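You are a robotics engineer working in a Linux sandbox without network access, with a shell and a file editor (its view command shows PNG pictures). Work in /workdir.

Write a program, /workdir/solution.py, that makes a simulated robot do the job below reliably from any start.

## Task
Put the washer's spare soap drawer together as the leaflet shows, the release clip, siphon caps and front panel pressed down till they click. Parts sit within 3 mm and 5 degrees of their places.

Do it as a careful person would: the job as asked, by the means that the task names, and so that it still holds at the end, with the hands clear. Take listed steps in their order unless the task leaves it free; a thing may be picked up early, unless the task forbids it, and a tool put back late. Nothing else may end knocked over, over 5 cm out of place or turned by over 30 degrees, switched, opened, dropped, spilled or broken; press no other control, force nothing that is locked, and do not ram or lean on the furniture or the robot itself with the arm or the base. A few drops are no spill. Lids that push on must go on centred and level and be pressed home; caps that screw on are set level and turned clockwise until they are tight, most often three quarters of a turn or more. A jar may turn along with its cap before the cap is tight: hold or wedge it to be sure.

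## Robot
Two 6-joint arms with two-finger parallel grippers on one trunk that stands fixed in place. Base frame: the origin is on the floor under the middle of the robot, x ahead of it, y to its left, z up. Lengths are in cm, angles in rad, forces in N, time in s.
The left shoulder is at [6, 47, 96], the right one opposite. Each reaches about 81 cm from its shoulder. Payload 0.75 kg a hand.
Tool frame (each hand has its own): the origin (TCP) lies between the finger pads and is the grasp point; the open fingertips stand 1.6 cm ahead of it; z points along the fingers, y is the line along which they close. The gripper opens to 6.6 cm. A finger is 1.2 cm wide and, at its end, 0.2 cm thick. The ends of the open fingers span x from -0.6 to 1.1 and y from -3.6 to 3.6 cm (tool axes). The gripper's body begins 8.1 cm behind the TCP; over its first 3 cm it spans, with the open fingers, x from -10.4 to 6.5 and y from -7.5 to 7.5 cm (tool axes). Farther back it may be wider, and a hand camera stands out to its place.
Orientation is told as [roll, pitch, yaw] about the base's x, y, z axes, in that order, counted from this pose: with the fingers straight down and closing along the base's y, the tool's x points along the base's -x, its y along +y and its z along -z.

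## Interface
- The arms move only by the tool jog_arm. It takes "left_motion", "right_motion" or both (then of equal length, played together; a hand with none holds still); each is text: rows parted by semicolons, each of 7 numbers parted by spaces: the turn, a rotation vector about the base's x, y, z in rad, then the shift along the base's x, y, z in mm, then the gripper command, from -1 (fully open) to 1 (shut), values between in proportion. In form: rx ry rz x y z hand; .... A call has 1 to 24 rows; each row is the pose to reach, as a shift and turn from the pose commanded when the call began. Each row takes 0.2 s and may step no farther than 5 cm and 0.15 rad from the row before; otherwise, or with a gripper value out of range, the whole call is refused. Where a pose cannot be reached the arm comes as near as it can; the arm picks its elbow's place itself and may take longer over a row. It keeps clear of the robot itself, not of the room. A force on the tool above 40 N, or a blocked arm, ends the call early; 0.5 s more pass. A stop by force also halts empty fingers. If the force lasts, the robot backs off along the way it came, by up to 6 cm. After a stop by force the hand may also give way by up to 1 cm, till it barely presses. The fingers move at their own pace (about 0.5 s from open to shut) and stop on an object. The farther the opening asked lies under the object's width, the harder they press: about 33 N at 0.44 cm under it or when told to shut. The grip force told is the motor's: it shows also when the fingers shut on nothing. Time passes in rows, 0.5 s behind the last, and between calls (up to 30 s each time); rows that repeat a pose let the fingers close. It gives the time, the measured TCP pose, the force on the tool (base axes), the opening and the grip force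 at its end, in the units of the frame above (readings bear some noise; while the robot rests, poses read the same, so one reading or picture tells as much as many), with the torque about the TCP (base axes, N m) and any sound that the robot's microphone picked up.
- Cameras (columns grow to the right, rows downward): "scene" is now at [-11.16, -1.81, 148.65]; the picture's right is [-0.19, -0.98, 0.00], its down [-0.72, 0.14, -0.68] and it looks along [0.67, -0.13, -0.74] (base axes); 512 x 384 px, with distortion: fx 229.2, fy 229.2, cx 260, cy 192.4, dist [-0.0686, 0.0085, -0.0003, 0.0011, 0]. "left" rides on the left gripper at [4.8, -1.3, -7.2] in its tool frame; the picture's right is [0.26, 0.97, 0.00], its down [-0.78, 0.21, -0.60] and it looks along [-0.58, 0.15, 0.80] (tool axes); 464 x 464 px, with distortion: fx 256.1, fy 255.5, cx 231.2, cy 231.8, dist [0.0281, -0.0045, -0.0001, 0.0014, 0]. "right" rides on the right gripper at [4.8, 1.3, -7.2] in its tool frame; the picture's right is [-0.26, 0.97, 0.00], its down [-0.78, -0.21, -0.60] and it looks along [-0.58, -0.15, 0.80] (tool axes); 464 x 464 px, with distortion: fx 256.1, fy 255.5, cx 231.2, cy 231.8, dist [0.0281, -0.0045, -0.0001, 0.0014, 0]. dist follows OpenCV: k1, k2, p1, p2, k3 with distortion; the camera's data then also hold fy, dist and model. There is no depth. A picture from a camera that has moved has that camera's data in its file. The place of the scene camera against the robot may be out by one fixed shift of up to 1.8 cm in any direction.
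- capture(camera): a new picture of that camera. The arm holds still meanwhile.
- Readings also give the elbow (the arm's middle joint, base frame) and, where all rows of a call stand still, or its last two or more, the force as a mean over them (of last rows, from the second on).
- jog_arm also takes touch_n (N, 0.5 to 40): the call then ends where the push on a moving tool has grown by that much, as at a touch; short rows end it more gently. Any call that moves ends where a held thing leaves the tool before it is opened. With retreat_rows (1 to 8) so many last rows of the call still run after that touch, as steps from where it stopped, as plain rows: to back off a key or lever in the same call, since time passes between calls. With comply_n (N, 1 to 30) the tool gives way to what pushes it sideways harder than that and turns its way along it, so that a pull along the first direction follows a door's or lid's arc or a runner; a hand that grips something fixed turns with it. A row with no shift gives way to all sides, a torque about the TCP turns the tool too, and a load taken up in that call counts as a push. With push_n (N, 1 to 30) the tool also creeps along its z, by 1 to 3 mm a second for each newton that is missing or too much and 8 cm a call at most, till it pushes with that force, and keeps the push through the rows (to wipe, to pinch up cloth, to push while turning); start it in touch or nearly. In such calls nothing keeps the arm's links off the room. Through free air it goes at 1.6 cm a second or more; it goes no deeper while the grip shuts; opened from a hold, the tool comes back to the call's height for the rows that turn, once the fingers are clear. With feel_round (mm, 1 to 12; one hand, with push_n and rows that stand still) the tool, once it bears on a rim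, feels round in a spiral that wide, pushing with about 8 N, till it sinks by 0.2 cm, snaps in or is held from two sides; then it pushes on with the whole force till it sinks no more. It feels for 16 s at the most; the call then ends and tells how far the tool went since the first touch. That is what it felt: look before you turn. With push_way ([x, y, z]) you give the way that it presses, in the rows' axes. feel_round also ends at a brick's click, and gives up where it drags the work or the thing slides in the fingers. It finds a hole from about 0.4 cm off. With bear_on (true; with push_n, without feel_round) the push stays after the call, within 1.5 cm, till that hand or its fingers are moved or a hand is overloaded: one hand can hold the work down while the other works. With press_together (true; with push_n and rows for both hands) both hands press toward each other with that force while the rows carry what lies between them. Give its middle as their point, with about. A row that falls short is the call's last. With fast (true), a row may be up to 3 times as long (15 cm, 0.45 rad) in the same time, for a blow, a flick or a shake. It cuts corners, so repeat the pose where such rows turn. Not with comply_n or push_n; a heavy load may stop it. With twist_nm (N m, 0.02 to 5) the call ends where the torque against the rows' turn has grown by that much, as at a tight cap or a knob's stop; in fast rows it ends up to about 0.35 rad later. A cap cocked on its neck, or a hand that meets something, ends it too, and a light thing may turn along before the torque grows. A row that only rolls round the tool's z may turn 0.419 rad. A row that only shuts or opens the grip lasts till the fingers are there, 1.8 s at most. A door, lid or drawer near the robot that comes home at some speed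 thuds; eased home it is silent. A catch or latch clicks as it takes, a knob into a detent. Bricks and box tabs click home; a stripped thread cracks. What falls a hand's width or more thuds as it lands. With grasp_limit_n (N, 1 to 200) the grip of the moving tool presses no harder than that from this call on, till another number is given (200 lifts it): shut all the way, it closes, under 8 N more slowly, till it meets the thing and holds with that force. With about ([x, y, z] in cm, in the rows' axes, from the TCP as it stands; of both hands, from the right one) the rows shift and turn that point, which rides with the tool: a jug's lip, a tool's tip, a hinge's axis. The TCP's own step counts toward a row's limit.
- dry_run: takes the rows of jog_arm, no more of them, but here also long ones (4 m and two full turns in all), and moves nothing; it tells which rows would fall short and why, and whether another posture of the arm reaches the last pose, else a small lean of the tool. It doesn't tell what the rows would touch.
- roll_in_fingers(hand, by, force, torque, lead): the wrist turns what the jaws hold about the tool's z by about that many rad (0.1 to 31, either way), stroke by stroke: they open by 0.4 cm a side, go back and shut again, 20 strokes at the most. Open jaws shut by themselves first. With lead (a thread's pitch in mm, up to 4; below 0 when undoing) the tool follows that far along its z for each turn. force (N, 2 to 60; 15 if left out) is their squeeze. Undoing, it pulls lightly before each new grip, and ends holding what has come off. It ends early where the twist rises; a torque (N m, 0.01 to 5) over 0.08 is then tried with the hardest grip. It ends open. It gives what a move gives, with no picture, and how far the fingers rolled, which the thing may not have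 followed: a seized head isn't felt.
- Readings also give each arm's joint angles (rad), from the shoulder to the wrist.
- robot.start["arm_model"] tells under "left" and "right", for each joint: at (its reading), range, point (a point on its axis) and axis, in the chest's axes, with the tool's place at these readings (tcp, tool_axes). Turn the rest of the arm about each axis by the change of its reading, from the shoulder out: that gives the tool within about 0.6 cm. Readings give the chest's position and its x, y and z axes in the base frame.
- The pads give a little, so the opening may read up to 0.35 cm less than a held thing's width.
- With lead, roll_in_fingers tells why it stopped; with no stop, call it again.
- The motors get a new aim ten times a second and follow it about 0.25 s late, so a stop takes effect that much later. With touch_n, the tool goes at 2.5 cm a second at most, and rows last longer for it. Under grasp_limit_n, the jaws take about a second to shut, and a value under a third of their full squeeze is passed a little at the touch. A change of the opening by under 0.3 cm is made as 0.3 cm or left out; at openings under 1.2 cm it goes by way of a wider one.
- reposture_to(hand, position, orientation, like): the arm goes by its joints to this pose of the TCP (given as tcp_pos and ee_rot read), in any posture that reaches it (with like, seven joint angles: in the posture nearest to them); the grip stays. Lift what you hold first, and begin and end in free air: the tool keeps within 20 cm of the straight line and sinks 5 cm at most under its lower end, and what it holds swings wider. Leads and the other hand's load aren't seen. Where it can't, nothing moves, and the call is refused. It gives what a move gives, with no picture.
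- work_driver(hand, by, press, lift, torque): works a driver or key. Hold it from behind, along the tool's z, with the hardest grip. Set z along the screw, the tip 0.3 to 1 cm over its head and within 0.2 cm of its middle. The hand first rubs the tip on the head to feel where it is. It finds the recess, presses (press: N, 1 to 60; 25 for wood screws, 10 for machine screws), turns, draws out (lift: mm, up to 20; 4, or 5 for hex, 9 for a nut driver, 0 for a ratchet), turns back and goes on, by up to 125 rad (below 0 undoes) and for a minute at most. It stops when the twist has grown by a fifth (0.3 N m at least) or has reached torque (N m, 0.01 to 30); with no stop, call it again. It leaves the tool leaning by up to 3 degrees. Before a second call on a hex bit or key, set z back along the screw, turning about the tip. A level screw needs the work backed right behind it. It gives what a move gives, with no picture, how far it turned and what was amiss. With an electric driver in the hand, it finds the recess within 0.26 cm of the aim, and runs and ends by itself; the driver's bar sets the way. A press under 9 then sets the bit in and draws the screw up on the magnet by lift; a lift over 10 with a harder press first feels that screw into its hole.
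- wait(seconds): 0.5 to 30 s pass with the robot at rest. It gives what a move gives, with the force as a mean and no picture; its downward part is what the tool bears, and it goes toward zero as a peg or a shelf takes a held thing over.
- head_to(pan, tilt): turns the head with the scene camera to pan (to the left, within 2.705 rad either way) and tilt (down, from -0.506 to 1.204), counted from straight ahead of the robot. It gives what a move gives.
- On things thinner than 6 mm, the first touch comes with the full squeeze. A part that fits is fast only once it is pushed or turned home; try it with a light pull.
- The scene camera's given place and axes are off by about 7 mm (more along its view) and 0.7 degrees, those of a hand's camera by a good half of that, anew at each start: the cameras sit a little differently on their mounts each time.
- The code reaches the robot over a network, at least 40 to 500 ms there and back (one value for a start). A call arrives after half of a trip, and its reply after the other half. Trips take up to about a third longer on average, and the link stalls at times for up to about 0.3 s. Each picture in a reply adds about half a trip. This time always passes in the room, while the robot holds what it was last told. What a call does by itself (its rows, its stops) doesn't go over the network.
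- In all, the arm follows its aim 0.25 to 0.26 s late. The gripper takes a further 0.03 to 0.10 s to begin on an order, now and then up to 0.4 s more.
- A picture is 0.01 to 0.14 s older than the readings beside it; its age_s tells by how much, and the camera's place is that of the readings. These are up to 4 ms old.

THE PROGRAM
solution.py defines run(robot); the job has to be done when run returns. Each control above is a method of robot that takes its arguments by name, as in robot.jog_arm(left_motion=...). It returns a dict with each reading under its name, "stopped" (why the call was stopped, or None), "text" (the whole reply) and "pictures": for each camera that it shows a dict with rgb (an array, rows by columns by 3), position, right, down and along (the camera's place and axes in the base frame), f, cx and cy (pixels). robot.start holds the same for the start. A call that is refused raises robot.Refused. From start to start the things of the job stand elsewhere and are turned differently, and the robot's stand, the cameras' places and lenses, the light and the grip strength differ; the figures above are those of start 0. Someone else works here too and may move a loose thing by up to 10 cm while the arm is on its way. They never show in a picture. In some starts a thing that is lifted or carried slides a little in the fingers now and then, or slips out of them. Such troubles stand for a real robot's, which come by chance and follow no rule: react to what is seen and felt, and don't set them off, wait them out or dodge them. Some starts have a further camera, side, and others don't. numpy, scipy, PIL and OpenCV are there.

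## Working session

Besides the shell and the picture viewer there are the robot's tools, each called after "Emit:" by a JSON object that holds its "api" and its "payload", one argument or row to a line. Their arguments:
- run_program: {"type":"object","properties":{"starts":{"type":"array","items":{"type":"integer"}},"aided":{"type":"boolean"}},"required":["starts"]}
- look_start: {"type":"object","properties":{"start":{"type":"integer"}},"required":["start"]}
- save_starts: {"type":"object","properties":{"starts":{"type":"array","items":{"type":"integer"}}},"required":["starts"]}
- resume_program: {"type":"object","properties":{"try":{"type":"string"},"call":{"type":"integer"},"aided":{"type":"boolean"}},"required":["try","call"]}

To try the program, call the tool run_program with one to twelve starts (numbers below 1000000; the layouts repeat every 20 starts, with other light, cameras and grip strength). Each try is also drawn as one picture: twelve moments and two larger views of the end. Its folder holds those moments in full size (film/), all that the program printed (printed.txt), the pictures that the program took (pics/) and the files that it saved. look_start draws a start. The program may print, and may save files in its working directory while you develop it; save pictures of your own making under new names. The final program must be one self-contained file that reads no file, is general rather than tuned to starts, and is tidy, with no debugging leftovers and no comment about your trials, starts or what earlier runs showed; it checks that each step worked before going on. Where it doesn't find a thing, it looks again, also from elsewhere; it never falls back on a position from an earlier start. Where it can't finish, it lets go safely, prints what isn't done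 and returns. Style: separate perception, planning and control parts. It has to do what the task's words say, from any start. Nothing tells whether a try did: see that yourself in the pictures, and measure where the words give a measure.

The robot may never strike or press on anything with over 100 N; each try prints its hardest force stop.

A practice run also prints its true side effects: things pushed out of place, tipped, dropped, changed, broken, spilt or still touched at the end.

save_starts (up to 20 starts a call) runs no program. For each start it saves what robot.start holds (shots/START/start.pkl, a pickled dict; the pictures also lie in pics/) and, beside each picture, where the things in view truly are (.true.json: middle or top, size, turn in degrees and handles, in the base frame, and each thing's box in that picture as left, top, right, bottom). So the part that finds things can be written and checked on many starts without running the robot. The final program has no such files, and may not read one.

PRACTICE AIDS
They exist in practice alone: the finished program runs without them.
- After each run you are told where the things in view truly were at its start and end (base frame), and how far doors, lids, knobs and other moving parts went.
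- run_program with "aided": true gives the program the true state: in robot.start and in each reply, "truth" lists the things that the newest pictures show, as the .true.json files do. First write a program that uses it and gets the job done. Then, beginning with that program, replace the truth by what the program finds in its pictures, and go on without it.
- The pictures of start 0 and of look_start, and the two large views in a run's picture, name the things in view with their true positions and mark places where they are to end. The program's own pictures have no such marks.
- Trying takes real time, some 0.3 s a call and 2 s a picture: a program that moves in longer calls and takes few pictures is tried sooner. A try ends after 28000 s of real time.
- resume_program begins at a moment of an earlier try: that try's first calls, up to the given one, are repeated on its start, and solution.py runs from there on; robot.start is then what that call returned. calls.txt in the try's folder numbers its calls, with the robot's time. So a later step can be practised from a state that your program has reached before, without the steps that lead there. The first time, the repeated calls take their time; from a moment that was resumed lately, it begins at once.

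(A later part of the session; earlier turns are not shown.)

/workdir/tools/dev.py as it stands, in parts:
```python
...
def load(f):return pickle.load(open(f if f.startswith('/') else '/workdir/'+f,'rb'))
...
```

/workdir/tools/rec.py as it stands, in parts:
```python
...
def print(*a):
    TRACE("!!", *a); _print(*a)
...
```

```bash
cd /workdir; cat > /tmp/u13.py <<'E'
import pickle,numpy as np
np.set_printoptions(precision=2,suppress=True,linewidth=200)
R=pickle.load(open('/tmp/u12_0.pkl','rb'))+pickle.load(open('/tmp/u12_1.pkl','rb'))
R.sort(key=lambda r:(r[0],r[1]))
print(len(R))
off={}
for run,i,name,T,body,old,F in R:
    if T is not None and old is not None: off.setdefault(run,[]).append(old-np.array(T['centre']))
off={k:np.median(v,axis=0) for k,v in off.items()}
n=0
for run,i,name,T,body,old,F in R:
    line=F[np.abs(F[:,1])<1e-6]
    stay=line[np.argmin(np.abs(line[:,0]))]
    sl=line[np.argmax(line[:,6])]
    one=sl if sl[6]>1.15*stay[6]+1 else stay
    b=F[np.argmax(F[:,5])]
    dist=np.linalg.norm(b[10:13]-one[10:13])
    if dist>0.1 and b[5]>1.05*one[5]:
        t=np.array(T['centre'])+off[run] if T else np.nan*np.ones(3)
        print(run,i,name[:14].ljust(14),'one',one[2:8],'best',b[2:8],'ratio %.2f'%(b[5]/max(one[5],1)),'err one %.2f best %.2f'%(np.linalg.norm(one[10:13]-t),np.linalg.norm(b[10:13]-t)))
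        n+=1
print(n)
E
python3 /tmp/u13.py
```

```text
909
026_start140 67 detergent gate one [-0.04  0.03  0.53 52.27  7.25 14.29] best [-0.25  0.09  0.61 59.25  5.98 19.71] ratio 1.13 err one 0.06 best 0.23
026_start140 71 detergent gate one [-0.04  0.01  0.64 62.54  7.35 15.49] best [-0.2   0.06  0.67 65.83  5.87 20.81] ratio 1.05 err one 0.07 best 0.19
026_start140 366 siphon cap     one [-0.    0.01  0.61 27.23  5.62 11.66] best [ 0.16 -0.09  0.59 29.86  7.26 12.89] ratio 1.10 err one 0.11 best 0.25
026_start140 393 front panel    one [-0.01 -0.01  0.72 62.42  8.01  6.83] best [ 0.01 -0.16  0.65 66.17  8.48  3.68] ratio 1.06 err one 0.05 best 0.19
026_start140 407 front panel    one [ 0.03  0.01  0.6  58.37  8.29  4.35] best [ 0.12  0.28  0.67 67.09  8.28  2.98] ratio 1.15 err one 0.15 best 0.19
026_start160 75 detergent gate one [-0.02  0.    0.63 42.06  6.66 15.01] best [-0.14  0.05  0.68 50.7   6.88 15.95] ratio 1.21 err one 0.11 best 0.05
026_start160 223 siphon cap     one [ 0.06  0.02  0.81 17.59  1.27 14.63] best [ 0.28 -0.    0.85 21.16  1.58 17.14] ratio 1.20 err one 0.09 best 0.30
026_start160 228 siphon cap     one [ 0.03  0.    0.79 15.44  1.04 12.89] best [ 0.27 -0.03  0.78 17.9   1.17 14.54] ratio 1.16 err one 0.09 best 0.31
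026_start160 312 siphon cap     one [ 0.   -0.02  0.66 29.92  6.21 12.83] best [-0.14 -0.06  0.65 31.45  6.42 14.17] ratio 1.05 err one 0.08 best 0.09
026_start161 290 siphon cap     one [ 0.02  0.02  0.62 14.57  3.14  4.63] best [-0.13  0.11  0.61 15.8   1.71  3.64] ratio 1.08 err one 0.16 best 0.09
026_start161 439 front panel    one [-0.12  0.08  0.53 63.31 21.53 31.38] best [ -0.02   0.19   0.7  107.71  27.66  64.8 ] ratio 1.70 err one 0.16 best 0.18
026_start167 153 release clip   one [ 0.   -0.01  0.7  52.01 34.21  4.87] best [-0.07  0.35  0.7  55.89 44.18  6.89] ratio 1.07 err one 0.17 best 0.51
026_start167 241 siphon cap     one [ 0.02 -0.02  0.58 29.42  8.73 10.33] best [ 0.12 -0.12  0.58 31.51 10.2  11.59] ratio 1.07 err one 0.16 best 0.29
026_start167 250 siphon cap     one [-0.03  0.03  0.51 19.79  5.14  5.78] best [-0.2   0.2   0.58 23.14  5.77  6.14] ratio 1.17 err one 0.20 best 0.06
026_start167 360 front panel    one [-0.02 -0.02  0.5  37.62  4.69  5.15] best [ 0.29  0.11  0.66 51.75  3.85  1.16] ratio 1.38 err one 0.10 best 0.36
026_start167 367 front panel    one [-0.02 -0.01  0.53 41.86  5.29  5.33] best [ 0.27  0.1   0.66 51.11  3.74  3.57] ratio 1.22 err one 0.14 best 0.30
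026_start168 69 front panel    one [ 0.11  0.01  0.55 69.95 11.99 27.28] best [ 0.26 -0.11  0.57 76.22  6.75 43.14] ratio 1.09 err one 0.11 best 0.26
026_start170 254 softener inser one [-0.    0.01  0.59 76.82 39.41 30.13] best [  0.11  -0.19   0.85 105.68  52.13  52.9 ] ratio 1.38 err one 0.08 best 0.32
026_start170 262 softener inser one [ 0.02  0.02  0.43 56.89 32.77 16.59] best [  0.03  -0.12   0.86 105.24  52.16  52.6 ] ratio 1.85 err one 0.08 best 0.18
026_start170 269 softener inser one [-0.01 -0.    0.44 58.33 33.47 16.26] best [  0.01  -0.14   0.87 105.39  53.89  51.11] ratio 1.81 err one 0.02 best 0.24
026_start170 378 siphon cap     one [ 0.02  0.02  0.83 20.33  1.46 16.42] best [ 0.27 -0.01  0.81 22.45  1.52 16.85] ratio 1.10 err one 0.07 best 0.30
026_start173 180 softener inser one [  0.03  -0.01   0.76 125.91  60.84  66.44] best [  0.14  -0.15   0.82 135.83  64.63  73.52] ratio 1.08 err one 0.24 best 0.42
026_start173 350 siphon cap     one [ 0.   -0.02  0.54 22.78  7.32  9.02] best [-0.12  0.1   0.5  25.01  6.32  9.95] ratio 1.10 err one 0.14 best 0.13
026_start173 362 siphon cap     one [ 0.02  0.01  0.51 12.52  4.06  2.34] best [-0.09  0.22  0.59 16.98  4.61  2.6 ] ratio 1.36 err one 0.10 best 0.13
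026_start173 391 front panel    one [-0.01 -0.    0.54 51.12  7.04  3.34] best [ 0.15 -0.27  0.48 53.74  7.4   2.93] ratio 1.05 err one 0.11 best 0.40
026_start174 122 release clip   one [-0.02  0.05  0.5  41.9  24.57  9.08] best [-0.12  0.28  0.53 48.87 32.23 11.99] ratio 1.17 err one 0.17 best 0.40
026_start174 258 siphon cap     one [-0.02  0.01  0.57 21.71  2.63 12.49] best [-0.31  0.12  0.61 25.18  3.2  13.66] ratio 1.16 err one 0.29 best 0.10
026_start174 266 siphon cap     one [-0.06  0.01  0.57 19.66  3.15  8.87] best [-0.28  0.14  0.64 26.37  4.06 12.14] ratio 1.34 err one 0.29 best 0.14
026_start175 277 siphon cap     one [ 0.02  0.    0.67 27.84  4.43 15.77] best [ 0.16 -0.09  0.64 29.9   4.94 17.4 ] ratio 1.07 err one 0.15 best 0.31
026_start175 280 siphon cap     one [ 0.   -0.    0.69 29.64  4.89 16.5 ] best [ 0.14 -0.09  0.68 32.23  5.37 17.94] ratio 1.09 err one 0.16 best 0.30
026_start178 178 bleach insert  one [-0.01  0.    0.51 98.51 23.79 43.89] best [ -0.14   0.01   0.64 104.4   22.44  67.59] ratio 1.06 err one 0.06 best 0.15
026_start178 244 siphon cap     one [ 0.06 -0.01  0.6  26.2   4.26 11.1 ] best [ 0.3  -0.19  0.58 28.44  6.43 13.48] ratio 1.09 err one 0.06 best 0.33
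026_start179 430 front panel    one [ 0.09 -0.03  0.71 52.34  9.23  3.06] best [ 0.14 -0.34  0.74 56.34  9.31  3.35] ratio 1.08 err one 0.06 best 0.28
028_start180 73 detergent gate one [-0.    0.    0.59 48.41  5.68 13.67] best [-0.15  0.06  0.61 52.58  5.55 17.27] ratio 1.09 err one 0.14 best 0.17
028_start180 80 detergent gate one [ 0.54  0.    0.59 49.78  6.23 11.64] best [ 0.26  0.09  0.64 54.13  5.95 16.53] ratio 1.09 err one 0.15 best 0.31
028_start180 242 siphon cap     one [ 0.05  0.04  0.77 19.69  1.31 14.99] best [ 0.27  0.02  0.81 22.9   1.68 18.32] ratio 1.16 err one 0.11 best 0.31
028_start180 277 siphon cap     one [ 0.01 -0.03  0.47 23.17  4.45 15.54] best [ 0.25 -0.15  0.47 25.43  5.44 12.96] ratio 1.10 err one 0.16 best 0.36
028_start181 198 release clip   one [-0.    0.    0.5  28.43 21.91  2.27] best [-0.01  0.11  0.5  32.1  23.2   2.65] ratio 1.13 err one 0.07 best 0.14
028_start181 388 siphon cap     one [-0.    0.    0.66 48.85 21.27  6.42] best [-0.08  0.21  0.7  58.14 30.12  6.97] ratio 1.19 err one 0.35 best 0.27
028_start182 66 detergent gate one [-0.    0.01  0.5  40.7  14.36 13.06] best [ 0.27 -0.35  0.61 45.08 19.55 15.99] ratio 1.11 err one 0.05 best 0.47
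028_start182 243 siphon cap     one [ 0.04 -0.02  0.7  27.33  5.04 16.05] best [ 0.26  0.07  0.78 30.53  6.41 16.95] ratio 1.12 err one 0.12 best 0.12
028_start182 276 front panel    one [ 0.02 -0.02  0.56 54.59  6.78  1.82] best [-0.02  0.28  0.56 61.75  8.1   2.18] ratio 1.13 err one 0.16 best 0.29
028_start182 278 front panel    one [ 0.   -0.06  0.61 61.27  6.61  2.54] best [-0.12  0.15  0.7  69.4   5.6   6.78] ratio 1.13 err one 0.09 best 0.13
028_start182 291 front panel    one [ 0.05 -0.01  0.65 60.41  6.83  2.61] best [ 0.1   0.2   0.73 66.11  7.32  6.42] ratio 1.09 err one 0.19 best 0.21
028_start183 284 front panel    one [ 0.   -0.02  0.53 48.25  5.45  1.82] best [ 0.04 -0.33  0.5  52.45  7.89  2.07] ratio 1.09 err one 0.17 best 0.21
028_start183 288 front panel    one [-0.13 -0.02  0.72 55.35  8.61  3.84] best [-0.04 -0.09  0.65 60.27  7.22  5.48] ratio 1.09 err one 0.13 best 0.12
028_start183 303 front panel    one [ 0.06  0.04  0.79 62.66  8.61  3.81] best [ 0.13 -0.09  0.7  73.05  9.06  6.03] ratio 1.17 err one 0.15 best 0.14
028_start184 353 siphon cap     one [-0.04 -0.01  0.72 14.97 12.54  1.57] best [ 0.02 -0.29  0.71 17.02 13.29  1.85] ratio 1.14 err one 0.10 best 0.21
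028_start184 401 front panel    one [ 0.03  0.01  0.66 39.96  6.58  3.31] best [ 0.03 -0.14  0.67 41.97 10.11  1.3 ] ratio 1.05 err one 0.14 best 0.27
028_start184 411 front panel    one [-0.01  0.03  0.66 36.72  7.15  3.37] best [ 0.   -0.11  0.65 38.62 10.67  1.43] ratio 1.05 err one 0.08 best 0.16
028_start184 431 front panel    one [-0.   -0.02  0.65 37.27  8.58  3.89] best [ 0.   -0.16  0.64 39.15 11.71  1.4 ] ratio 1.05 err one 0.11 best 0.24
028_start185 240 siphon cap     one [-0.03 -0.01  0.65 17.82  1.98 12.06] best [-0.3   0.09  0.74 20.79  2.29 15.07] ratio 1.17 err one 0.30 best 0.04
028_start186 267 siphon cap     one [ 0.04  0.02  0.7  28.9   4.44 17.11] best [ 0.16 -0.05  0.68 30.81  5.03 18.69] ratio 1.07 err one 0.14 best 0.27
028_start186 274 siphon cap     one [ 0.    0.    0.69 27.37  4.21 15.83] best [ 0.13 -0.07  0.65 29.46  4.65 18.26] ratio 1.08 err one 0.15 best 0.30
028_start186 362 front panel    one [-0.05  0.02  0.78 64.03  7.49  4.49] best [-0.21  0.01  0.91 78.77  8.15  4.45] ratio 1.23 err one 0.08 best 0.12
028_start186 365 front panel    one [ 0.    0.01  0.8  66.22  7.36  3.61] best [-0.17  0.01  0.92 79.21  8.07  4.45] ratio 1.20 err one 0.17 best 0.17
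028_start186 378 front panel    one [-0.03 -0.01  0.82 67.73  7.34  4.56] best [-0.17  0.    0.94 80.69  8.06  4.51] ratio 1.19 err one 0.04 best 0.17
028_start187 60 detergent gate one [-0.01  0.    0.67 64.92  9.5  11.91] best [-0.22  0.08  0.7  69.96 12.37 18.47] ratio 1.08 err one 0.13 best 0.28
028_start187 157 release clip   one [ 0.    0.01  0.63 42.44 28.17  3.72] best [-0.04  0.35  0.63 44.57 36.08  4.79] ratio 1.05 err one 0.26 best 0.57
028_start189 92 release clip   one [-0.03 -0.01  0.52 42.44  3.69 26.62] best [-0.27 -0.07  0.54 48.32  3.58 37.84] ratio 1.14 err one 0.21 best 0.40
028_start189 212 siphon cap     one [-0.    0.03  0.53  8.48  3.72  1.37] best [-0.08  0.17  0.54 11.5   4.01  1.73] ratio 1.36 err one 0.12 best 0.10
028_start190 79 detergent gate one [ 0.05 -0.02  0.66 55.88  9.05 13.56] best [-0.27  0.15  0.72 60.49  6.13 15.69] ratio 1.08 err one 0.17 best 0.38
028_start190 84 detergent gate one [-0.05  0.03  0.65 54.76  7.99 13.  ] best [-0.22  0.12  0.72 62.95  7.19 15.98] ratio 1.15 err one 0.11 best 0.23
028_start190 93 detergent gate one [-0.05  0.04  0.66 40.97  8.53 10.35] best [-0.14  0.12  0.67 43.68  9.09 10.63] ratio 1.07 err one 0.09 best 0.20
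028_start190 200 softener inser one [ 0.01  0.01  0.82 95.08 49.54 42.48] best [  0.17  -0.27   0.85 100.31  52.8   45.95] ratio 1.05 err one 0.20 best 0.56
028_start190 332 siphon cap     one [ 0.01 -0.    0.75 24.72  2.4  16.48] best [ 0.23 -0.05  0.71 26.22  2.07 16.69] ratio 1.06 err one 0.02 best 0.20
028_start190 340 siphon cap     one [-0.02  0.01  0.78 21.24  2.04 14.35] best [-0.12  0.03  0.78 24.81  2.46 17.12] ratio 1.17 err one 0.07 best 0.16
028_start190 363 front panel    one [ 0.03  0.    0.53 55.35  6.33  3.13] best [ 0.01  0.11  0.55 58.59  6.44  5.69] ratio 1.06 err one 0.10 best 0.12
028_start190 365 front panel    one [ 0.01 -0.03  0.52 55.6   6.02  2.3 ] best [ 0.03 -0.27  0.52 58.46  6.51  3.6 ] ratio 1.05 err one 0.08 best 0.29
028_start190 370 front panel    one [ 0.04  0.01  0.5  45.14  5.05  2.43] best [-0.08  0.13  0.53 48.92  5.22  3.5 ] ratio 1.08 err one 0.07 best 0.11
028_start190 377 front panel    one [ 0.01 -0.01  0.54 53.59  6.11  2.38] best [-0.11  0.12  0.6  58.5   6.67  5.13] ratio 1.09 err one 0.16 best 0.08
028_start190 383 front panel    one [ 0.02  0.01  0.5  44.3   4.98  2.22] best [ 0.02 -0.22  0.5  47.93  5.53  3.48] ratio 1.08 err one 0.24 best 0.36
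028_start190 399 front panel    one [ 0.09  0.06  0.61 51.53  6.38  4.56] best [ 0.41  0.15  0.6  55.74  3.85  4.32] ratio 1.08 err one 0.06 best 0.30
028_start191 83 detergent gate one [-0.08  0.19  0.62 53.27 18.29  5.21] best [-0.12  0.33  0.72 63.88 23.29  6.49] ratio 1.20 err one 0.16 best 0.04
028_start191 103 detergent gate one [-0.02  0.04  0.66 32.48 19.42  3.41] best [-0.03  0.14  0.72 43.13 20.92  4.03] ratio 1.33 err one 0.06 best 0.14
028_start191 224 bleach insert  one [-0.01  0.02  0.52 85.25 46.87 17.65] best [-0.02 -0.07  0.7  97.75 52.21 38.75] ratio 1.15 err one 0.12 best 0.17
028_start191 320 front panel    one [-0.01 -0.    0.67 74.28  6.84  3.68] best [-0.29  0.31  0.76 98.46  7.93  4.94] ratio 1.33 err one 0.08 best 0.39
028_start191 322 front panel    one [ 0.01 -0.03  0.71 88.43  7.29  5.14] best [-0.29  0.31  0.77 99.1   7.66  4.85] ratio 1.12 err one 0.08 best 0.42
028_start191 334 front panel    one [ 0.   -0.    0.68 75.65  6.78  3.77] best [-0.26  0.31  0.77 99.46  7.8   4.72] ratio 1.31 err one 0.09 best 0.37
029_start188 266 bleach insert  one [-0.02  0.02  0.45 67.91 16.61 32.67] best [-0.2   0.04  0.63 79.59 15.85 59.  ] ratio 1.17 err one 0.07 best 0.20
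029_start188 268 bleach insert  one [ 0.   -0.    0.49 77.79 20.55 35.93] best [-0.19  0.03  0.67 89.07 17.6  64.16] ratio 1.15 err one 0.10 best 0.22
029_start192 203 bleach insert  one [  0.01  -0.     0.56 112.88  28.78  56.23] best [  0.07  -0.1    0.67 119.12  30.05  79.16] ratio 1.06 err one 0.05 best 0.12
029_start192 233 siphon cap     one [-0.01 -0.01  0.57 33.3  15.8   6.68] best [ 0.08 -0.17  0.6  42.95 24.18  7.97] ratio 1.29 err one 0.12 best 0.28
029_start192 328 siphon cap     one [-0.02  0.01  0.56 22.47  5.14 10.64] best [-0.14  0.12  0.59 25.49  5.02 11.15] ratio 1.13 err one 0.24 best 0.10
029_start193 169 release clip   one [ 0.    0.    0.48 37.15  4.16 28.38] best [-0.13 -0.05  0.5  49.74  5.49 41.37] ratio 1.34 err one 0.20 best 0.33
029_start194 269 siphon cap     one [ 0.01  0.    0.66 27.04  3.96 14.86] best [ 0.11 -0.04  0.66 28.46  4.47 15.9 ] ratio 1.05 err one 0.08 best 0.18
029_start194 302 front panel    one [-0.04  0.02  0.57 60.06  5.36  5.94] best [ 0.47  0.13  0.62 65.96  3.94  5.87] ratio 1.10 err one 0.09 best 0.61
029_start195 217 siphon cap     one [ 0.05  0.04  0.7  21.12  2.05 14.35] best [ 0.27 -0.01  0.71 22.96  2.34 15.98] ratio 1.09 err one 0.10 best 0.29
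029_start195 235 siphon cap     one [ 0.   -0.01  0.77 21.69  2.19 14.15] best [ 0.12 -0.04  0.77 23.79  2.58 16.1 ] ratio 1.10 err one 0.03 best 0.13
029_start195 308 siphon cap     one [ 0.03  0.    0.66 25.62  3.65 13.99] best [ 0.18 -0.08  0.67 27.41  4.2  15.97] ratio 1.07 err one 0.08 best 0.23
029_start196 218 siphon cap     one [-0.02  0.02  0.58 29.22 12.36  8.42] best [ 0.02 -0.25  0.59 32.78 16.08  9.18] ratio 1.12 err one 0.25 best 0.45
029_start196 232 siphon cap     one [-0.01  0.    0.49  9.05  4.73  1.49] best [-0.05  0.11  0.47  9.87  5.32  1.62] ratio 1.09 err one 0.12 best 0.08
029_start196 254 siphon cap     one [ 0.02  0.02  0.68 22.2   2.42 15.05] best [ 0.17 -0.04  0.68 23.99  2.84 16.  ] ratio 1.08 err one 0.18 best 0.33
029_start197 242 siphon cap     one [ 0.05 -0.01  0.71 30.06  6.19 13.66] best [ 0.16 -0.1   0.72 32.06  7.24 13.97] ratio 1.07 err one 0.20 best 0.33
029_start198 135 release clip   one [ 0.16 -0.01  0.45 38.59  2.6  25.36] best [ 0.31 -0.02  0.53 48.58  3.33 30.67] ratio 1.26 err one 0.40 best 0.28
029_start198 244 siphon cap     one [ 0.02  0.03  0.55 11.56  4.82  1.24] best [-0.02  0.15  0.61 12.84  5.22  1.41] ratio 1.11 err one 0.05 best 0.11
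029_start199 125 release clip   one [ 0.37  0.03  0.23 19.5   2.76  9.72] best [ 0.31  0.34  0.57 46.5   3.86 34.84] ratio 2.38 err one 0.21 best 0.15
029_start199 127 release clip   one [ 1.5  -0.01  0.21 13.95  2.04 10.18] best [ 0.35  0.32  0.61 46.3   3.9  36.87] ratio 3.32 err one 1.10 best 0.15
029_start199 129 release clip   one [ 1.51 -0.01  0.21 13.42  2.04 10.33] best [ 0.35  0.32  0.62 48.3   4.09 36.86] ratio 3.60 err one 1.11 best 0.15
029_start199 131 release clip   one [ 1.5  -0.01  0.21 14.2   2.13 10.78] best [ 0.35  0.32  0.62 47.04  4.01 37.07] ratio 3.31 err one 1.09 best 0.19
029_start199 133 release clip   one [ 1.5  -0.01  0.22 15.09  2.16 11.18] best [ 0.36  0.32  0.63 49.66  4.2  37.38] ratio 3.29 err one 1.10 best 0.19
029_start199 135 release clip   one [ 1.5  -0.01  0.21 15.19  2.26 10.75] best [ 0.35  0.32  0.62 47.31  3.98 35.45] ratio 3.12 err one 1.10 best 0.16
029_start199 137 release clip   one [ 1.5  -0.01  0.21 14.2   2.09 10.01] best [ 0.35  0.32  0.63 47.7   3.99 37.02] ratio 3.36 err one 1.07 best 0.18
029_start199 139 release clip   one [ 1.49  0.    0.23 17.01  2.26  9.94] best [ 0.35  0.32  0.64 51.88  4.31 37.54] ratio 3.05 err one 1.16 best 0.14
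029_start199 141 release clip   one [ 1.51 -0.02  0.23 18.85  2.4  10.83] best [ 0.35  0.32  0.64 52.23  4.36 37.43] ratio 2.77 err one 1.12 best 0.14
029_start199 143 release clip   one [ 1.5   0.    0.22 16.05  2.18 10.19] best [ 0.35  0.32  0.63 51.48  4.24 37.12] ratio 3.21 err one 1.18 best 0.14
029_start199 145 release clip   one [ 1.51 -0.01  0.22 16.57  2.19 10.45] best [ 0.35  0.32  0.64 52.3   4.29 37.62] ratio 3.16 err one 1.18 best 0.12
029_start199 147 release clip   one [ 1.5  -0.    0.22 17.5   2.31 10.41] best [ 0.35  0.32  0.64 53.55  4.44 37.76] ratio 3.06 err one 1.17 best 0.11
029_start200 62 detergent gate one [ 0.    0.01  0.6  50.34  6.91 14.99] best [-0.28  0.1   0.64 55.48  7.19 18.69] ratio 1.10 err one 0.06 best 0.33
029_start200 65 detergent gate one [-0.   -0.    0.62 53.32  7.59 15.37] best [-0.27  0.09  0.65 56.87  7.13 17.88] ratio 1.07 err one 0.10 best 0.29
029_start200 75 detergent gate one [ 0.01 -0.01  0.58 35.81  6.27 11.62] best [-0.25  0.08  0.63 45.72  5.59 11.64] ratio 1.28 err one 0.12 best 0.23
029_start200 122 release clip   one [-0.01 -0.13  0.62 47.34 32.6   7.29] best [-0.06 -0.26  0.72 64.81 42.76 13.11] ratio 1.37 err one 0.28 best 0.19
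029_start200 225 siphon cap     one [ 0.02  0.02  0.77 16.06  0.86 12.87] best [ 0.16  0.01  0.81 19.82  1.22 15.56] ratio 1.23 err one 0.09 best 0.18
029_start200 227 siphon cap     one [ 0.03 -0.    0.83 20.22  1.31 16.17] best [ 0.27 -0.03  0.84 23.95  1.61 18.43] ratio 1.18 err one 0.08 best 0.31
029_start200 235 siphon cap     one [ 0.01 -0.    0.75 17.    1.3  13.44] best [ 0.13 -0.02  0.74 18.53  1.41 14.24] ratio 1.09 err one 0.14 best 0.26
029_start200 350 front panel    one [ 0.04 -0.09  0.58 56.14  6.86  2.84] best [ 0.66  0.3   0.56 59.15  3.93  2.29] ratio 1.05 err one 0.22 best 0.74
029_start200 361 front panel    one [-0.13 -0.02  0.49 56.19  7.74  2.57] best [-0.03  0.32  0.65 64.02  7.04  5.99] ratio 1.14 err one 0.40 best 0.12
029_start200 367 front panel    one [ 0.03 -0.04  0.52 54.55  7.11  1.96] best [ 0.11  0.33  0.64 66.54  6.9   5.87] ratio 1.22 err one 0.39 best 0.15
029_start200 372 front panel    one [ 0.04 -0.04  0.53 59.19  6.96  2.57] best [ 0.09  0.25  0.61 66.27  7.68  3.77] ratio 1.12 err one 0.44 best 0.24
029_start200 378 front panel    one [ 0.01  0.02  0.51 60.3   6.5   2.73] best [-0.1   0.4   0.6  65.38  6.91  5.59] ratio 1.08 err one 0.36 best 0.05
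029_start200 386 front panel    one [ 0.01 -0.02  0.54 62.06  7.3   2.56] best [-0.03  0.4   0.65 68.56  5.52  7.76] ratio 1.10 err one 0.46 best 0.13
029_start200 391 front panel    one [-0.14 -0.04  0.49 60.98  7.85  3.08] best [-0.    0.28  0.55 67.13  7.08  2.31] ratio 1.10 err one 0.45 best 0.13
029_start200 396 front panel    one [ 0.01 -0.07  0.51 59.81  7.85  3.1 ] best [ 0.26  0.3   0.5  63.65  6.83  2.68] ratio 1.06 err one 0.48 best 0.23
029_start200 399 front panel    one [ 0.05 -0.09  0.48 57.76  7.59  2.52] best [ 0.27  0.3   0.51 61.52  6.67  2.51] ratio 1.07 err one 0.60 best 0.31
029_start200 408 front panel    one [-0.21 -0.01  0.45 55.26  7.46  4.29] best [ 0.13  0.24  0.52 62.35  6.08  2.85] ratio 1.13 err one 0.71 best 0.44
029_start200 413 front panel    one [ 0.05 -0.    0.43 54.56  5.59  2.53] best [ 0.31  0.28  0.52 62.57  6.66  2.56] ratio 1.15 err one 0.63 best 0.35
029_start201 220 bleach insert  one [ 0.01 -0.04  0.49 68.7  35.37 15.26] best [ 0.19 -0.27  0.61 78.77 41.57 31.28] ratio 1.15 err one 0.05 best 0.35
029_start202 279 siphon cap     one [-0.01  0.04  0.68 50.89 27.42  4.62] best [-0.06  0.23  0.67 53.96 29.29  4.86] ratio 1.06 err one 0.02 best 0.15
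029_start202 286 siphon cap     one [-0.02  0.    0.93  8.75  7.89  0.52] best [-0.03 -0.14  0.89  9.62  8.63  0.55] ratio 1.10 err one 0.03 best 0.17
029_start202 327 front panel    one [ 0.01  0.06  0.68 69.37  6.49  3.33] best [ 0.09 -0.01  0.7  73.17  6.68  4.96] ratio 1.05 err one 0.24 best 0.21
130
```

```bash
cd /workdir; cat tools/tr.sh; sh tools/tr.sh 029_start199 "^release clip" | head -30; echo; sh tools/tr.sh 029_start200 "^front panel" | head -70
```

```text
#!/bin/sh
# tr.sh run [from-pattern] : condensed trace
grep -v "^    \[\|held 0\|pic$\|  fits\|  body \|   settle" /workdir/runs/$1/trace.txt | cut -c1-125 | awk -v pat="$2" '$0~pat{p=1} p'
release clip [('r', 20, 3.2), ('r', 20, 3.2), ('l', 20, 3.2), ('l', 20, 3.2)] t 237.0
  confirm 0.79 1.07 347 [ 0.07 -0.    0.03]
  grasp [-0.08 -0.08  0.08] opening 3.15 3.2
  taken 0.7 [0.17 0.17 0.04]
  down [-0.03  0.01  0.15]
release clip [('l', 20, 3.2), ('l', 20, 3.2)] t 293.5
  confirm 0.68 0.96 349 [-0.   -0.04  0.04]
  grasp [ 0.06  0.02 -0.07] opening 3.15 3.2
  taken 0.66 [ 0.06 -0.14  0.05]
  SLID 0.23 -1 3 [ 0.03  0.01 -0.37] [0.33 1.63 0.1 ]
!! release clip: the release clip is not seen in the fingers
  SLID 0.21 -1 2 [ 0.03 -0.   -1.5 ] [-0.18  0.33 -0.34]
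!! release clip: the release clip is not seen in the fingers
  SLID 0.21 -1 2 [ 0.04  0.   -1.51] [-0.23  0.15 -0.26]
!! release clip: the release clip is not seen in the fingers
  SLID 0.21 -1 2 [ 0.03  0.   -1.5 ] [-0.28  0.2  -0.17]
!! release clip: the release clip is not seen in the fingers
  SLID 0.22 -1 2 [ 0.04  0.   -1.5 ] [-0.29  0.17 -0.19]
!! release clip: the release clip is not seen in the fingers
  SLID 0.21 -1 2 [ 0.04 -0.   -1.5 ] [-0.08  0.01 -0.27]
!! release clip: the release clip is not seen in the fingers
  SLID 0.21 -1 2 [ 0.03  0.   -1.5 ] [-0.19  0.11 -0.41]
!! release clip: the release clip is not seen in the fingers
  SLID 0.23 -1 2 [ 0.04  0.01 -1.49] [-0.22 -0.13 -0.16]
!! release clip: the release clip is not seen in the fingers
  SLID 0.23 -1 2 [ 0.05 -0.01 -1.51] [-0.45  0.59 -0.29]
!! release clip: the release clip is not seen in the fingers
  SLID 0.22 -1 2 [ 0.04  0.01 -1.5 ] [-0.2   0.15 -0.32]
!! release clip: the release clip is not seen in the fingers
  SLID 0.22 -1 2 [ 0.04  0.   -1.51] [-0.29  0.46 -0.2 ]

front panel [('l', 1, 1.4), ('l', 0, 1.4)] t 647.0
  confirm 0.66 0.92 375 [-0.    0.04  0.01]
  grasp [ 0.01 -0.01 -0.06] opening 1.31 1.4
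  taken 0.63 [ 0.02  0.05 -0.02]
  miss [-0.15  0.01  7.05] [-0.45  0.73 -0.07]
  miss [-0.05 -0.19  5.13] [0.56 0.07 0.11]
  miss [-0.02 -0.06  5.09] [-0.62  0.26  0.24]
  SLID 0.49 6 8 [0.02 0.02 0.13] [-0.11  1.05  0.11]
  miss [-0.04  0.    4.47] [-0.52  1.    0.48]
  blocked
  miss [ 0.03 -0.14  5.18] [ 0.35 -0.46  0.13]
  miss [ 0.02 -0.04  5.38] [-0.34 -0.83  0.12]
  miss [ 0.1  -0.03  4.35] [ 0.25 -0.29  0.54]
  blocked
  miss [-0.07 -0.15  5.05] [ 0.27  0.5  -0.23]
  SLID 0.49 4 8 [0.02 0.04 0.14] [-0.16  0.94 -0.14]
  miss [-0.24 -0.01  4.46] [-0.49  1.14 -0.75]
  blocked
  miss [ 0.14 -0.13  5.31] [ 0.56 -0.28  0.78]
  miss [-0.08  0.01  5.14] [-0.41 -0.04 -0.06]
  miss [-0.08 -0.05  5.28] [ 0.16 -0.49 -0.06]
  SLID 0.45 4 7 [0.03 0.01 0.21] [-0.26  1.89  0.08]
  miss [-0.08  0.07  4.62] [-0.25  1.03  0.36]
  blocked
!! front panel: the front panel does not go in
  down [ 0.07 -0.15  0.18]
front panel [('l', 0, 1.4), ('l', 0, 1.4)] t 797.3
  confirm 0.55 0.73 261 [-0.01  0.73 -0.01]
!! front panel: things stand otherwise at the front panel
front panel [('l', 0, 1.4), ('l', 0, 1.4)] t 799.2
  confirm 0.56 0.75 275 [-0.01 -0.03 -0.  ]
  grasp [ 0.05 -0.    0.06] opening 1.31 1.4
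  taken 0.72 [ 0.01 -0.02 -0.01]
  miss [-0.11 -0.26  7.28] [ 0.06 -0.39 -0.12]
  miss [-0.04 -0.09  5.4 ] [ 0.12  0.02 -0.21]
  miss [ 0.01 -0.    0.19] [ 0.16 -0.2   0.19]
# 460 jog_arm snap None False
  press 14 [-0.01  0.   -0.2 ] [ 5.9 -5.4 12. ] 0.7
  clicked True drop 0.0
  seating front panel [0.   0.03 0.04] 0.3
  seating detergent gate [-0.03 -0.06  0.07] 1.1
  seating release clip [ 0.01 -0.06  0.04] 1.3
  seating softener insert [-0.06 -0.    0.  ] 0.2
  seating bleach insert [-0.02 -0.08 -0.01] 0.8
  seating siphon cap [-0.05  0.03 -0.09] 0.6
  seating siphon cap [ 0.03 -0.06 -0.09] 0.7
  seating front panel [-0.02 -0.06 -0.  ] 0.3
!! The drawer is put together.
!! calls 474 pics 87 cpu 100
```

```bash
cd /workdir; cat src/j_control.py; cat tools/rp.py
```

```text
# ======================================================================================
# Control: one arm with soft, sticky joints
# ======================================================================================

SAG = np.array([0, 22, 6, 0, 1, 0]) * 1e-3           # where joints come to rest beyond their aim,
DRAG = np.array([2, 15, 6, 4, 3, 3]) * 1e-3          # and how far they trail it
STIFFNESS = np.array([150, 280, 260, 40, 115, 20])   # N m per rad
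JOINT_ENDS = np.array([3.04, 1.21, 3.09, 3.04, 2.19, 3.04])
BACK_OFF = np.array([12, -45, -25, 30, 40, 25]) * 1e-3


class Stopped(Exception):
    """A move ended early, or was refused."""


class Link:
    """The robot, its latest reply, and the clicks it has heard."""

    def __init__(self, robot):
        self.robot, self.reply, self.clicks = robot, robot.start, 0

    def call(self, name, **arguments):
        try:
            reply = getattr(self.robot, name)(**arguments)
        except self.robot.Refused as refusal:
            raise Stopped(str(refusal)) from None
        self.clicks += any(sound in str(reply.get("heard")) for sound in ("snap", "click"))
        if "left_tcp_pos" in reply:
            self.reply = reply
        return reply


class Gauge:
    """Judges a pose of the tool by how far points that ride on it miss their places.
    play: the miss that is allowed along each of the axes."""

    def __init__(self, points, play, axes=np.eye(3)):
        self.points, self.scale = np.reshape(points, (-1, 3)), axes / play

    def misfit(self, pose, goal):
        return np.linalg.norm(carry(pose - goal, self.points) @ self.scale, axis=1).max()


class Arm:
    def __init__(self, link, side, model):
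        self.link, self.side, self.model = link, side, model
        self.aim = self.angles
        self.adrift = True                  # whether the aim is only roughly known
        self.ways = np.ones(6)              # the way each joint last moved
        self.asked_opening = WIDEST

    @property
    def angles(self):
        return joint_angles(self.side, read_pose(self.side, self.link.reply))

    @property
    def pose(self):
        return self.model.tool(self.angles)

    @property
    def opening(self):
        return self.link.reply[self.side + "_width"]

    def reach(self, pose):
        angles = self.model.angles(pose)
        if not np.isfinite(angles).all():
            raise Stopped("a pose lies out of the arm's reach")
        return angles

    def play(self, aims):
        """Sends joint aims, one for each row or more where the step is long."""
        grip = np.clip(1 - 2 * self.asked_opening / WIDEST, -1, 1)
        steps = [self.aim]
        for aim in aims:
            length, angle = gap(tool_pose(self.side, steps[-1]), tool_pose(self.side, aim))
            steps += list(np.linspace(steps[-1], aim, 2 + int(max(length / 4, angle / 0.135)))[1:])
        for first in range(1, len(steps), 24):
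            origin = tool_pose(self.side, self.aim)
            poses = [tool_pose(self.side, aim) for aim in steps[first:first + 24]]
            rows = [(*turn_of(pose @ inverse(origin)), *(10 * (pose - origin)[:3, 3]), grip) for pose in poses]
            motion = "; ".join(" ".join(f"{value:.5f}" for value in row) for row in rows)
            reply = self.link.call("jog_arm", **{self.side + "_motion": motion})
            self.aim = steps[first + len(rows) - 1]
            self.adrift |= "out of reach" in reply["text"]
            if reply["stopped"]:
                self.aim, self.adrift = self.angles, True
                raise Stopped(reply["stopped"])

    def follow(self, path, pace=2.5):
        """Goes along joint angles at up to `pace` cm a row, easing in and out, with the aim
        set off so that sag and friction cancel."""
        path = np.array(path)
        poses = [tool_pose(self.side, angles) for angles in path]
        lengths = [np.hypot(*(np.array(gap(a, b)) * (1, 20))) + 1e-6 for a, b in zip(poses, poses[1:])]
        marks = np.r_[0, np.cumsum(lengths)]
        speeds = np.minimum(1, np.arange(1, int(marks[-1] / pace) + 3) / 3)
        speeds = np.r_[np.minimum(speeds, speeds[::-1]), 0.1]
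        places = np.cumsum(speeds) / speeds.sum() * marks[-1]
        rows = np.column_stack([np.interp(places, marks, joint) for joint in path.T])
        aims, turned_at = [], path[0]
        for angles in rows:
            moved = angles - turned_at
            self.ways = np.where(np.abs(moved) > 0.003, np.sign(moved), self.ways)
            turned_at = np.where(moved * self.ways > 0, angles, turned_at)
            aims.append(angles - SAG + DRAG * self.ways)
        self.play(aims)

    def slide(self, pose, pace=1.2):
        """Goes in a straight line, as far as the arm reaches."""
        start = self.pose
        path = self.model.angles(np.array([between(start, pose, share) for share in np.linspace(0, 1, 9)]))
        path = list(itertools.takewhile(lambda angles: np.all(np.abs(angles - path[0]) < 1.5), path))
        self.follow(path + path[-1:], pace)

    def anchor(self, angles):
        """Makes the aim known again, by a move to angles that are close by."""
        aim = angles - SAG
        pose = tool_pose(self.side, aim)
        orientation = Rotation.from_matrix(pose[:3, :3] @ FINGERS_DOWN).as_euler("xyz")
        like = np.insert(aim * mirror(self.side), 2, 0)
        with contextlib.suppress(Stopped):
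            self.link.call("reposture_to", hand=self.side, position=pose[:3, 3].tolist(),
                           orientation=orientation.tolist(), like=like.tolist())
            self.aim, self.adrift = aim, False

    def settle(self, pose, gauge):
        """Brings the tool to a pose, as closely as the gauge asks. Small steps stick, so each
        try backs all joints off and eases them in again."""
        goal = self.reach(pose)
        moves = jacobian(self.model.frames(goal), carry(pose, gauge.points.mean(axis=0)))[3:5]
        signs = np.array([(a, 1, b, c, d, 1) for a, b, c, d in itertools.product(BOTH, repeat=4) if b > 0 or a > 0])
        back_off = min(signs * BACK_OFF,
                       key=lambda off: np.linalg.norm(moves @ (off * (1, 0.35, 1, 1, 1, 1))) + 10 * off[2])
        self.ways = -np.sign(back_off)
        aim = goal - SAG + DRAG * self.ways * (1, 1, 0.3, 0.7, 0.5, 0.5)
        for attempt in range(14):
            self.play([aim + share * back_off for share in (0.6, 1, 1, 0.5, 0.2, 0.07, 0, 0)])
            if gauge.misfit(self.pose, pose) < 1 + 0.1 * max(0, attempt - 5):
                break
            aim = aim - (self.angles - goal) * max(0.2, 1 / (attempt + 1.4))
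        TRACE("   settle", attempt + 1, round(gauge.misfit(self.pose, pose), 1))

    def shift(self, by):
        """Moves the aim by a short way, keeping what it is set off by."""
        step = self.reach(shifted(self.pose, by)) - self.angles
        self.play([self.aim + 0.6 * step, self.aim + step])

    def lower(self, pose, point):
        """Sinks straight to a pose in short steps, steering a point that rides on the tool.
        Ends early where the tool is held up. Returns the miss."""
        target, lag = carry(pose, point), 0.0
        for _ in range(30):
            miss = carry(self.pose, point) - target
            if miss[2] < 0.08 or lag > 0.55:
                break
            step = np.clip(miss[2], 0.12, 0.5)
            aside = 0.4 * miss[:2] * (np.linalg.norm(miss[:2]) > 0.06)
            self.shift((*-aside, -step))
            lag = max(0, lag + step - miss[2] + (carry(self.pose, point) - target)[2])
            TRACE("   ", carry(self.pose, point) - target, round(lag, 2), np.array(self.link.reply[self.side + "_ft_force"]))
        return miss

    def rise(self, height):
        self.slide(shifted(self.pose, height * Z))

    def press(self, point, forces, way):
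        """Presses straight down at a point that rides on the tool, with each force in turn till
        something clicks or the point has sunk farther than `way`. The joints are aimed past where
        they stand by as much as they give under that force. Each push is eased in the same call,
        so that no overload between calls shifts the aim. Returns whether a click was heard."""
        frames = self.model.frames(self.angles)
        give = -jacobian(frames, carry(frames[-1], point))[5] / 100 / STIFFNESS
        rest, clicks = self.angles - SAG + DRAG * (0, 1, 0, 0, 0, 0), self.link.clicks
        lowest = carry(self.pose, point)[2] - way
        with contextlib.suppress(Stopped):
            for force in forces:
                aim, eased = (np.minimum(rest + level * give, JOINT_ENDS) for level in (force, min(force, 8)))
                self.play([(self.aim + aim) / 2, aim, aim, aim, aim, (aim + eased) / 2, eased])
                TRACE("  press", force, carry(self.pose, point) - carry(frames[-1] @ self.model.wrist, point), np.array(self.link.reply[self.side + "_ft_force"]), aim[1].round(3))
                if self.link.clicks > clicks or carry(self.pose, point)[2] < lowest:
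                    break
        self.relax()
        return self.link.clicks > clicks

    def relax(self):
        """Aims at where the arm stands, so that it bears on nothing."""
        aim = self.angles - SAG + DRAG * (0, 0.3, 0, 0, 0, 0)
        self.play([(self.aim + aim) / 2, aim])

    def set_opening(self, opening):
        self.asked_opening = opening
        self.play([self.aim])
"""replay(dir, patch=None, src=None): runs the recorded solution (or src) against the recorded replies; returns its namespace"""
import pickle,sys,glob,os,re,traceback,io,contextlib
os.environ['OMP_NUM_THREADS']='1'
import numpy as np,cv2
class End(BaseException):pass
class Fake:
    class Refused(Exception):pass
    def __init__(s,log,upto):s.log=log;s.start=log[0][2];s.i=0;s.upto=upto
    def __getattr__(s,name):
        def call(**k):
            s.i+=1
            if s.i>=min(len(s.log),s.upto) :raise End('end at %d'%s.i)
            if s.log[s.i][0]!=name:raise End(f'diverged at {s.i}: {name} vs {s.log[s.i][0]}')
            if isinstance(s.log[s.i][2],str):raise s.Refused(s.log[s.i][2])
            return s.log[s.i][2]
        return call
def replay(d,patch=None,src=False,upto=10**9,quiet=True):
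    d=glob.glob('/workdir/runs/'+d)[0]
    code=''.join(open(f).read() for f in sorted(glob.glob('/workdir/src/*.py'))) if src else open(d+'/solution.py').read().split('# ---- development only')[0]
    ns={'TRACE':(lambda *a:None) if quiet else print,'SAY':(lambda *a:None) if quiet else print};exec(compile(code,'sol','exec'),ns);f=Fake(pickle.load(open(d+'/rec.pkl','rb')),upto);ns['fake']=f
    J=ns['Job'];i0=J.__init__
    def init(s,r):i0(s,r);ns['job']=s
    J.__init__=init
    if patch:patch(ns)
    np.set_printoptions(precision=2,suppress=True,linewidth=200)
    if quiet:ns['print']=lambda *a,**k:None
    try:ns['run'](f)
    except (End,Exception) as e:
        tb=e.__traceback__;ns['frames']={}
        while tb:ns['frames'][tb.tb_frame.f_code.co_name]=tb.tb_frame.f_locals;tb=tb.tb_next
        print('replay:',repr(e))
    return ns
def overlay(ns,view,items,z=2,crop=None,title=''):
    im=view.rgb[:,:,::-1].copy();im[view.blocked]*=0.8
    im=np.clip((im/np.percentile(im,99))**0.8*230,0,255)
    im=cv2.resize(im.astype(np.uint8),None,fx=z,fy=z,interpolation=cv2.INTER_CUBIC);allp=[]
    for k,(sh,T) in enumerate(items):
        px=ns['seen_edges'](view,sh,T,[o for j,o in enumerate(items) if j!=k])[1];allp.append(px)
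        for u,v in px:cv2.circle(im,(int(((u+.5)*z-.5)*16),int(((v+.5)*z-.5)*16)),11,[(255,255,0),(0,255,255),(255,0,255),(0,0,255)][min(k,3)],-1,cv2.LINE_AA,4)
    if crop:
        c=np.array(crop[1:]) if len(crop)>1 else (allp[0].min(0)+allp[0].max(0))/2 if len(allp[0]) else np.array([232,232])
        im=cv2.getRectSubPix(im,(int(crop[0]*z),)*2,tuple(np.round(c*z)-.5))
    cv2.putText(im,title,(5,16),0,.5,(0,255,255),1);return im
def sheet(ims,cols,out='/workdir/v/a.png'):
    ims=list(ims)
    while len(ims)%cols:ims.append(ims[0]*0)
    cv2.imwrite(out,np.vstack([np.hstack(ims[i:i+cols]) for i in range(0,len(ims),cols)]))
```

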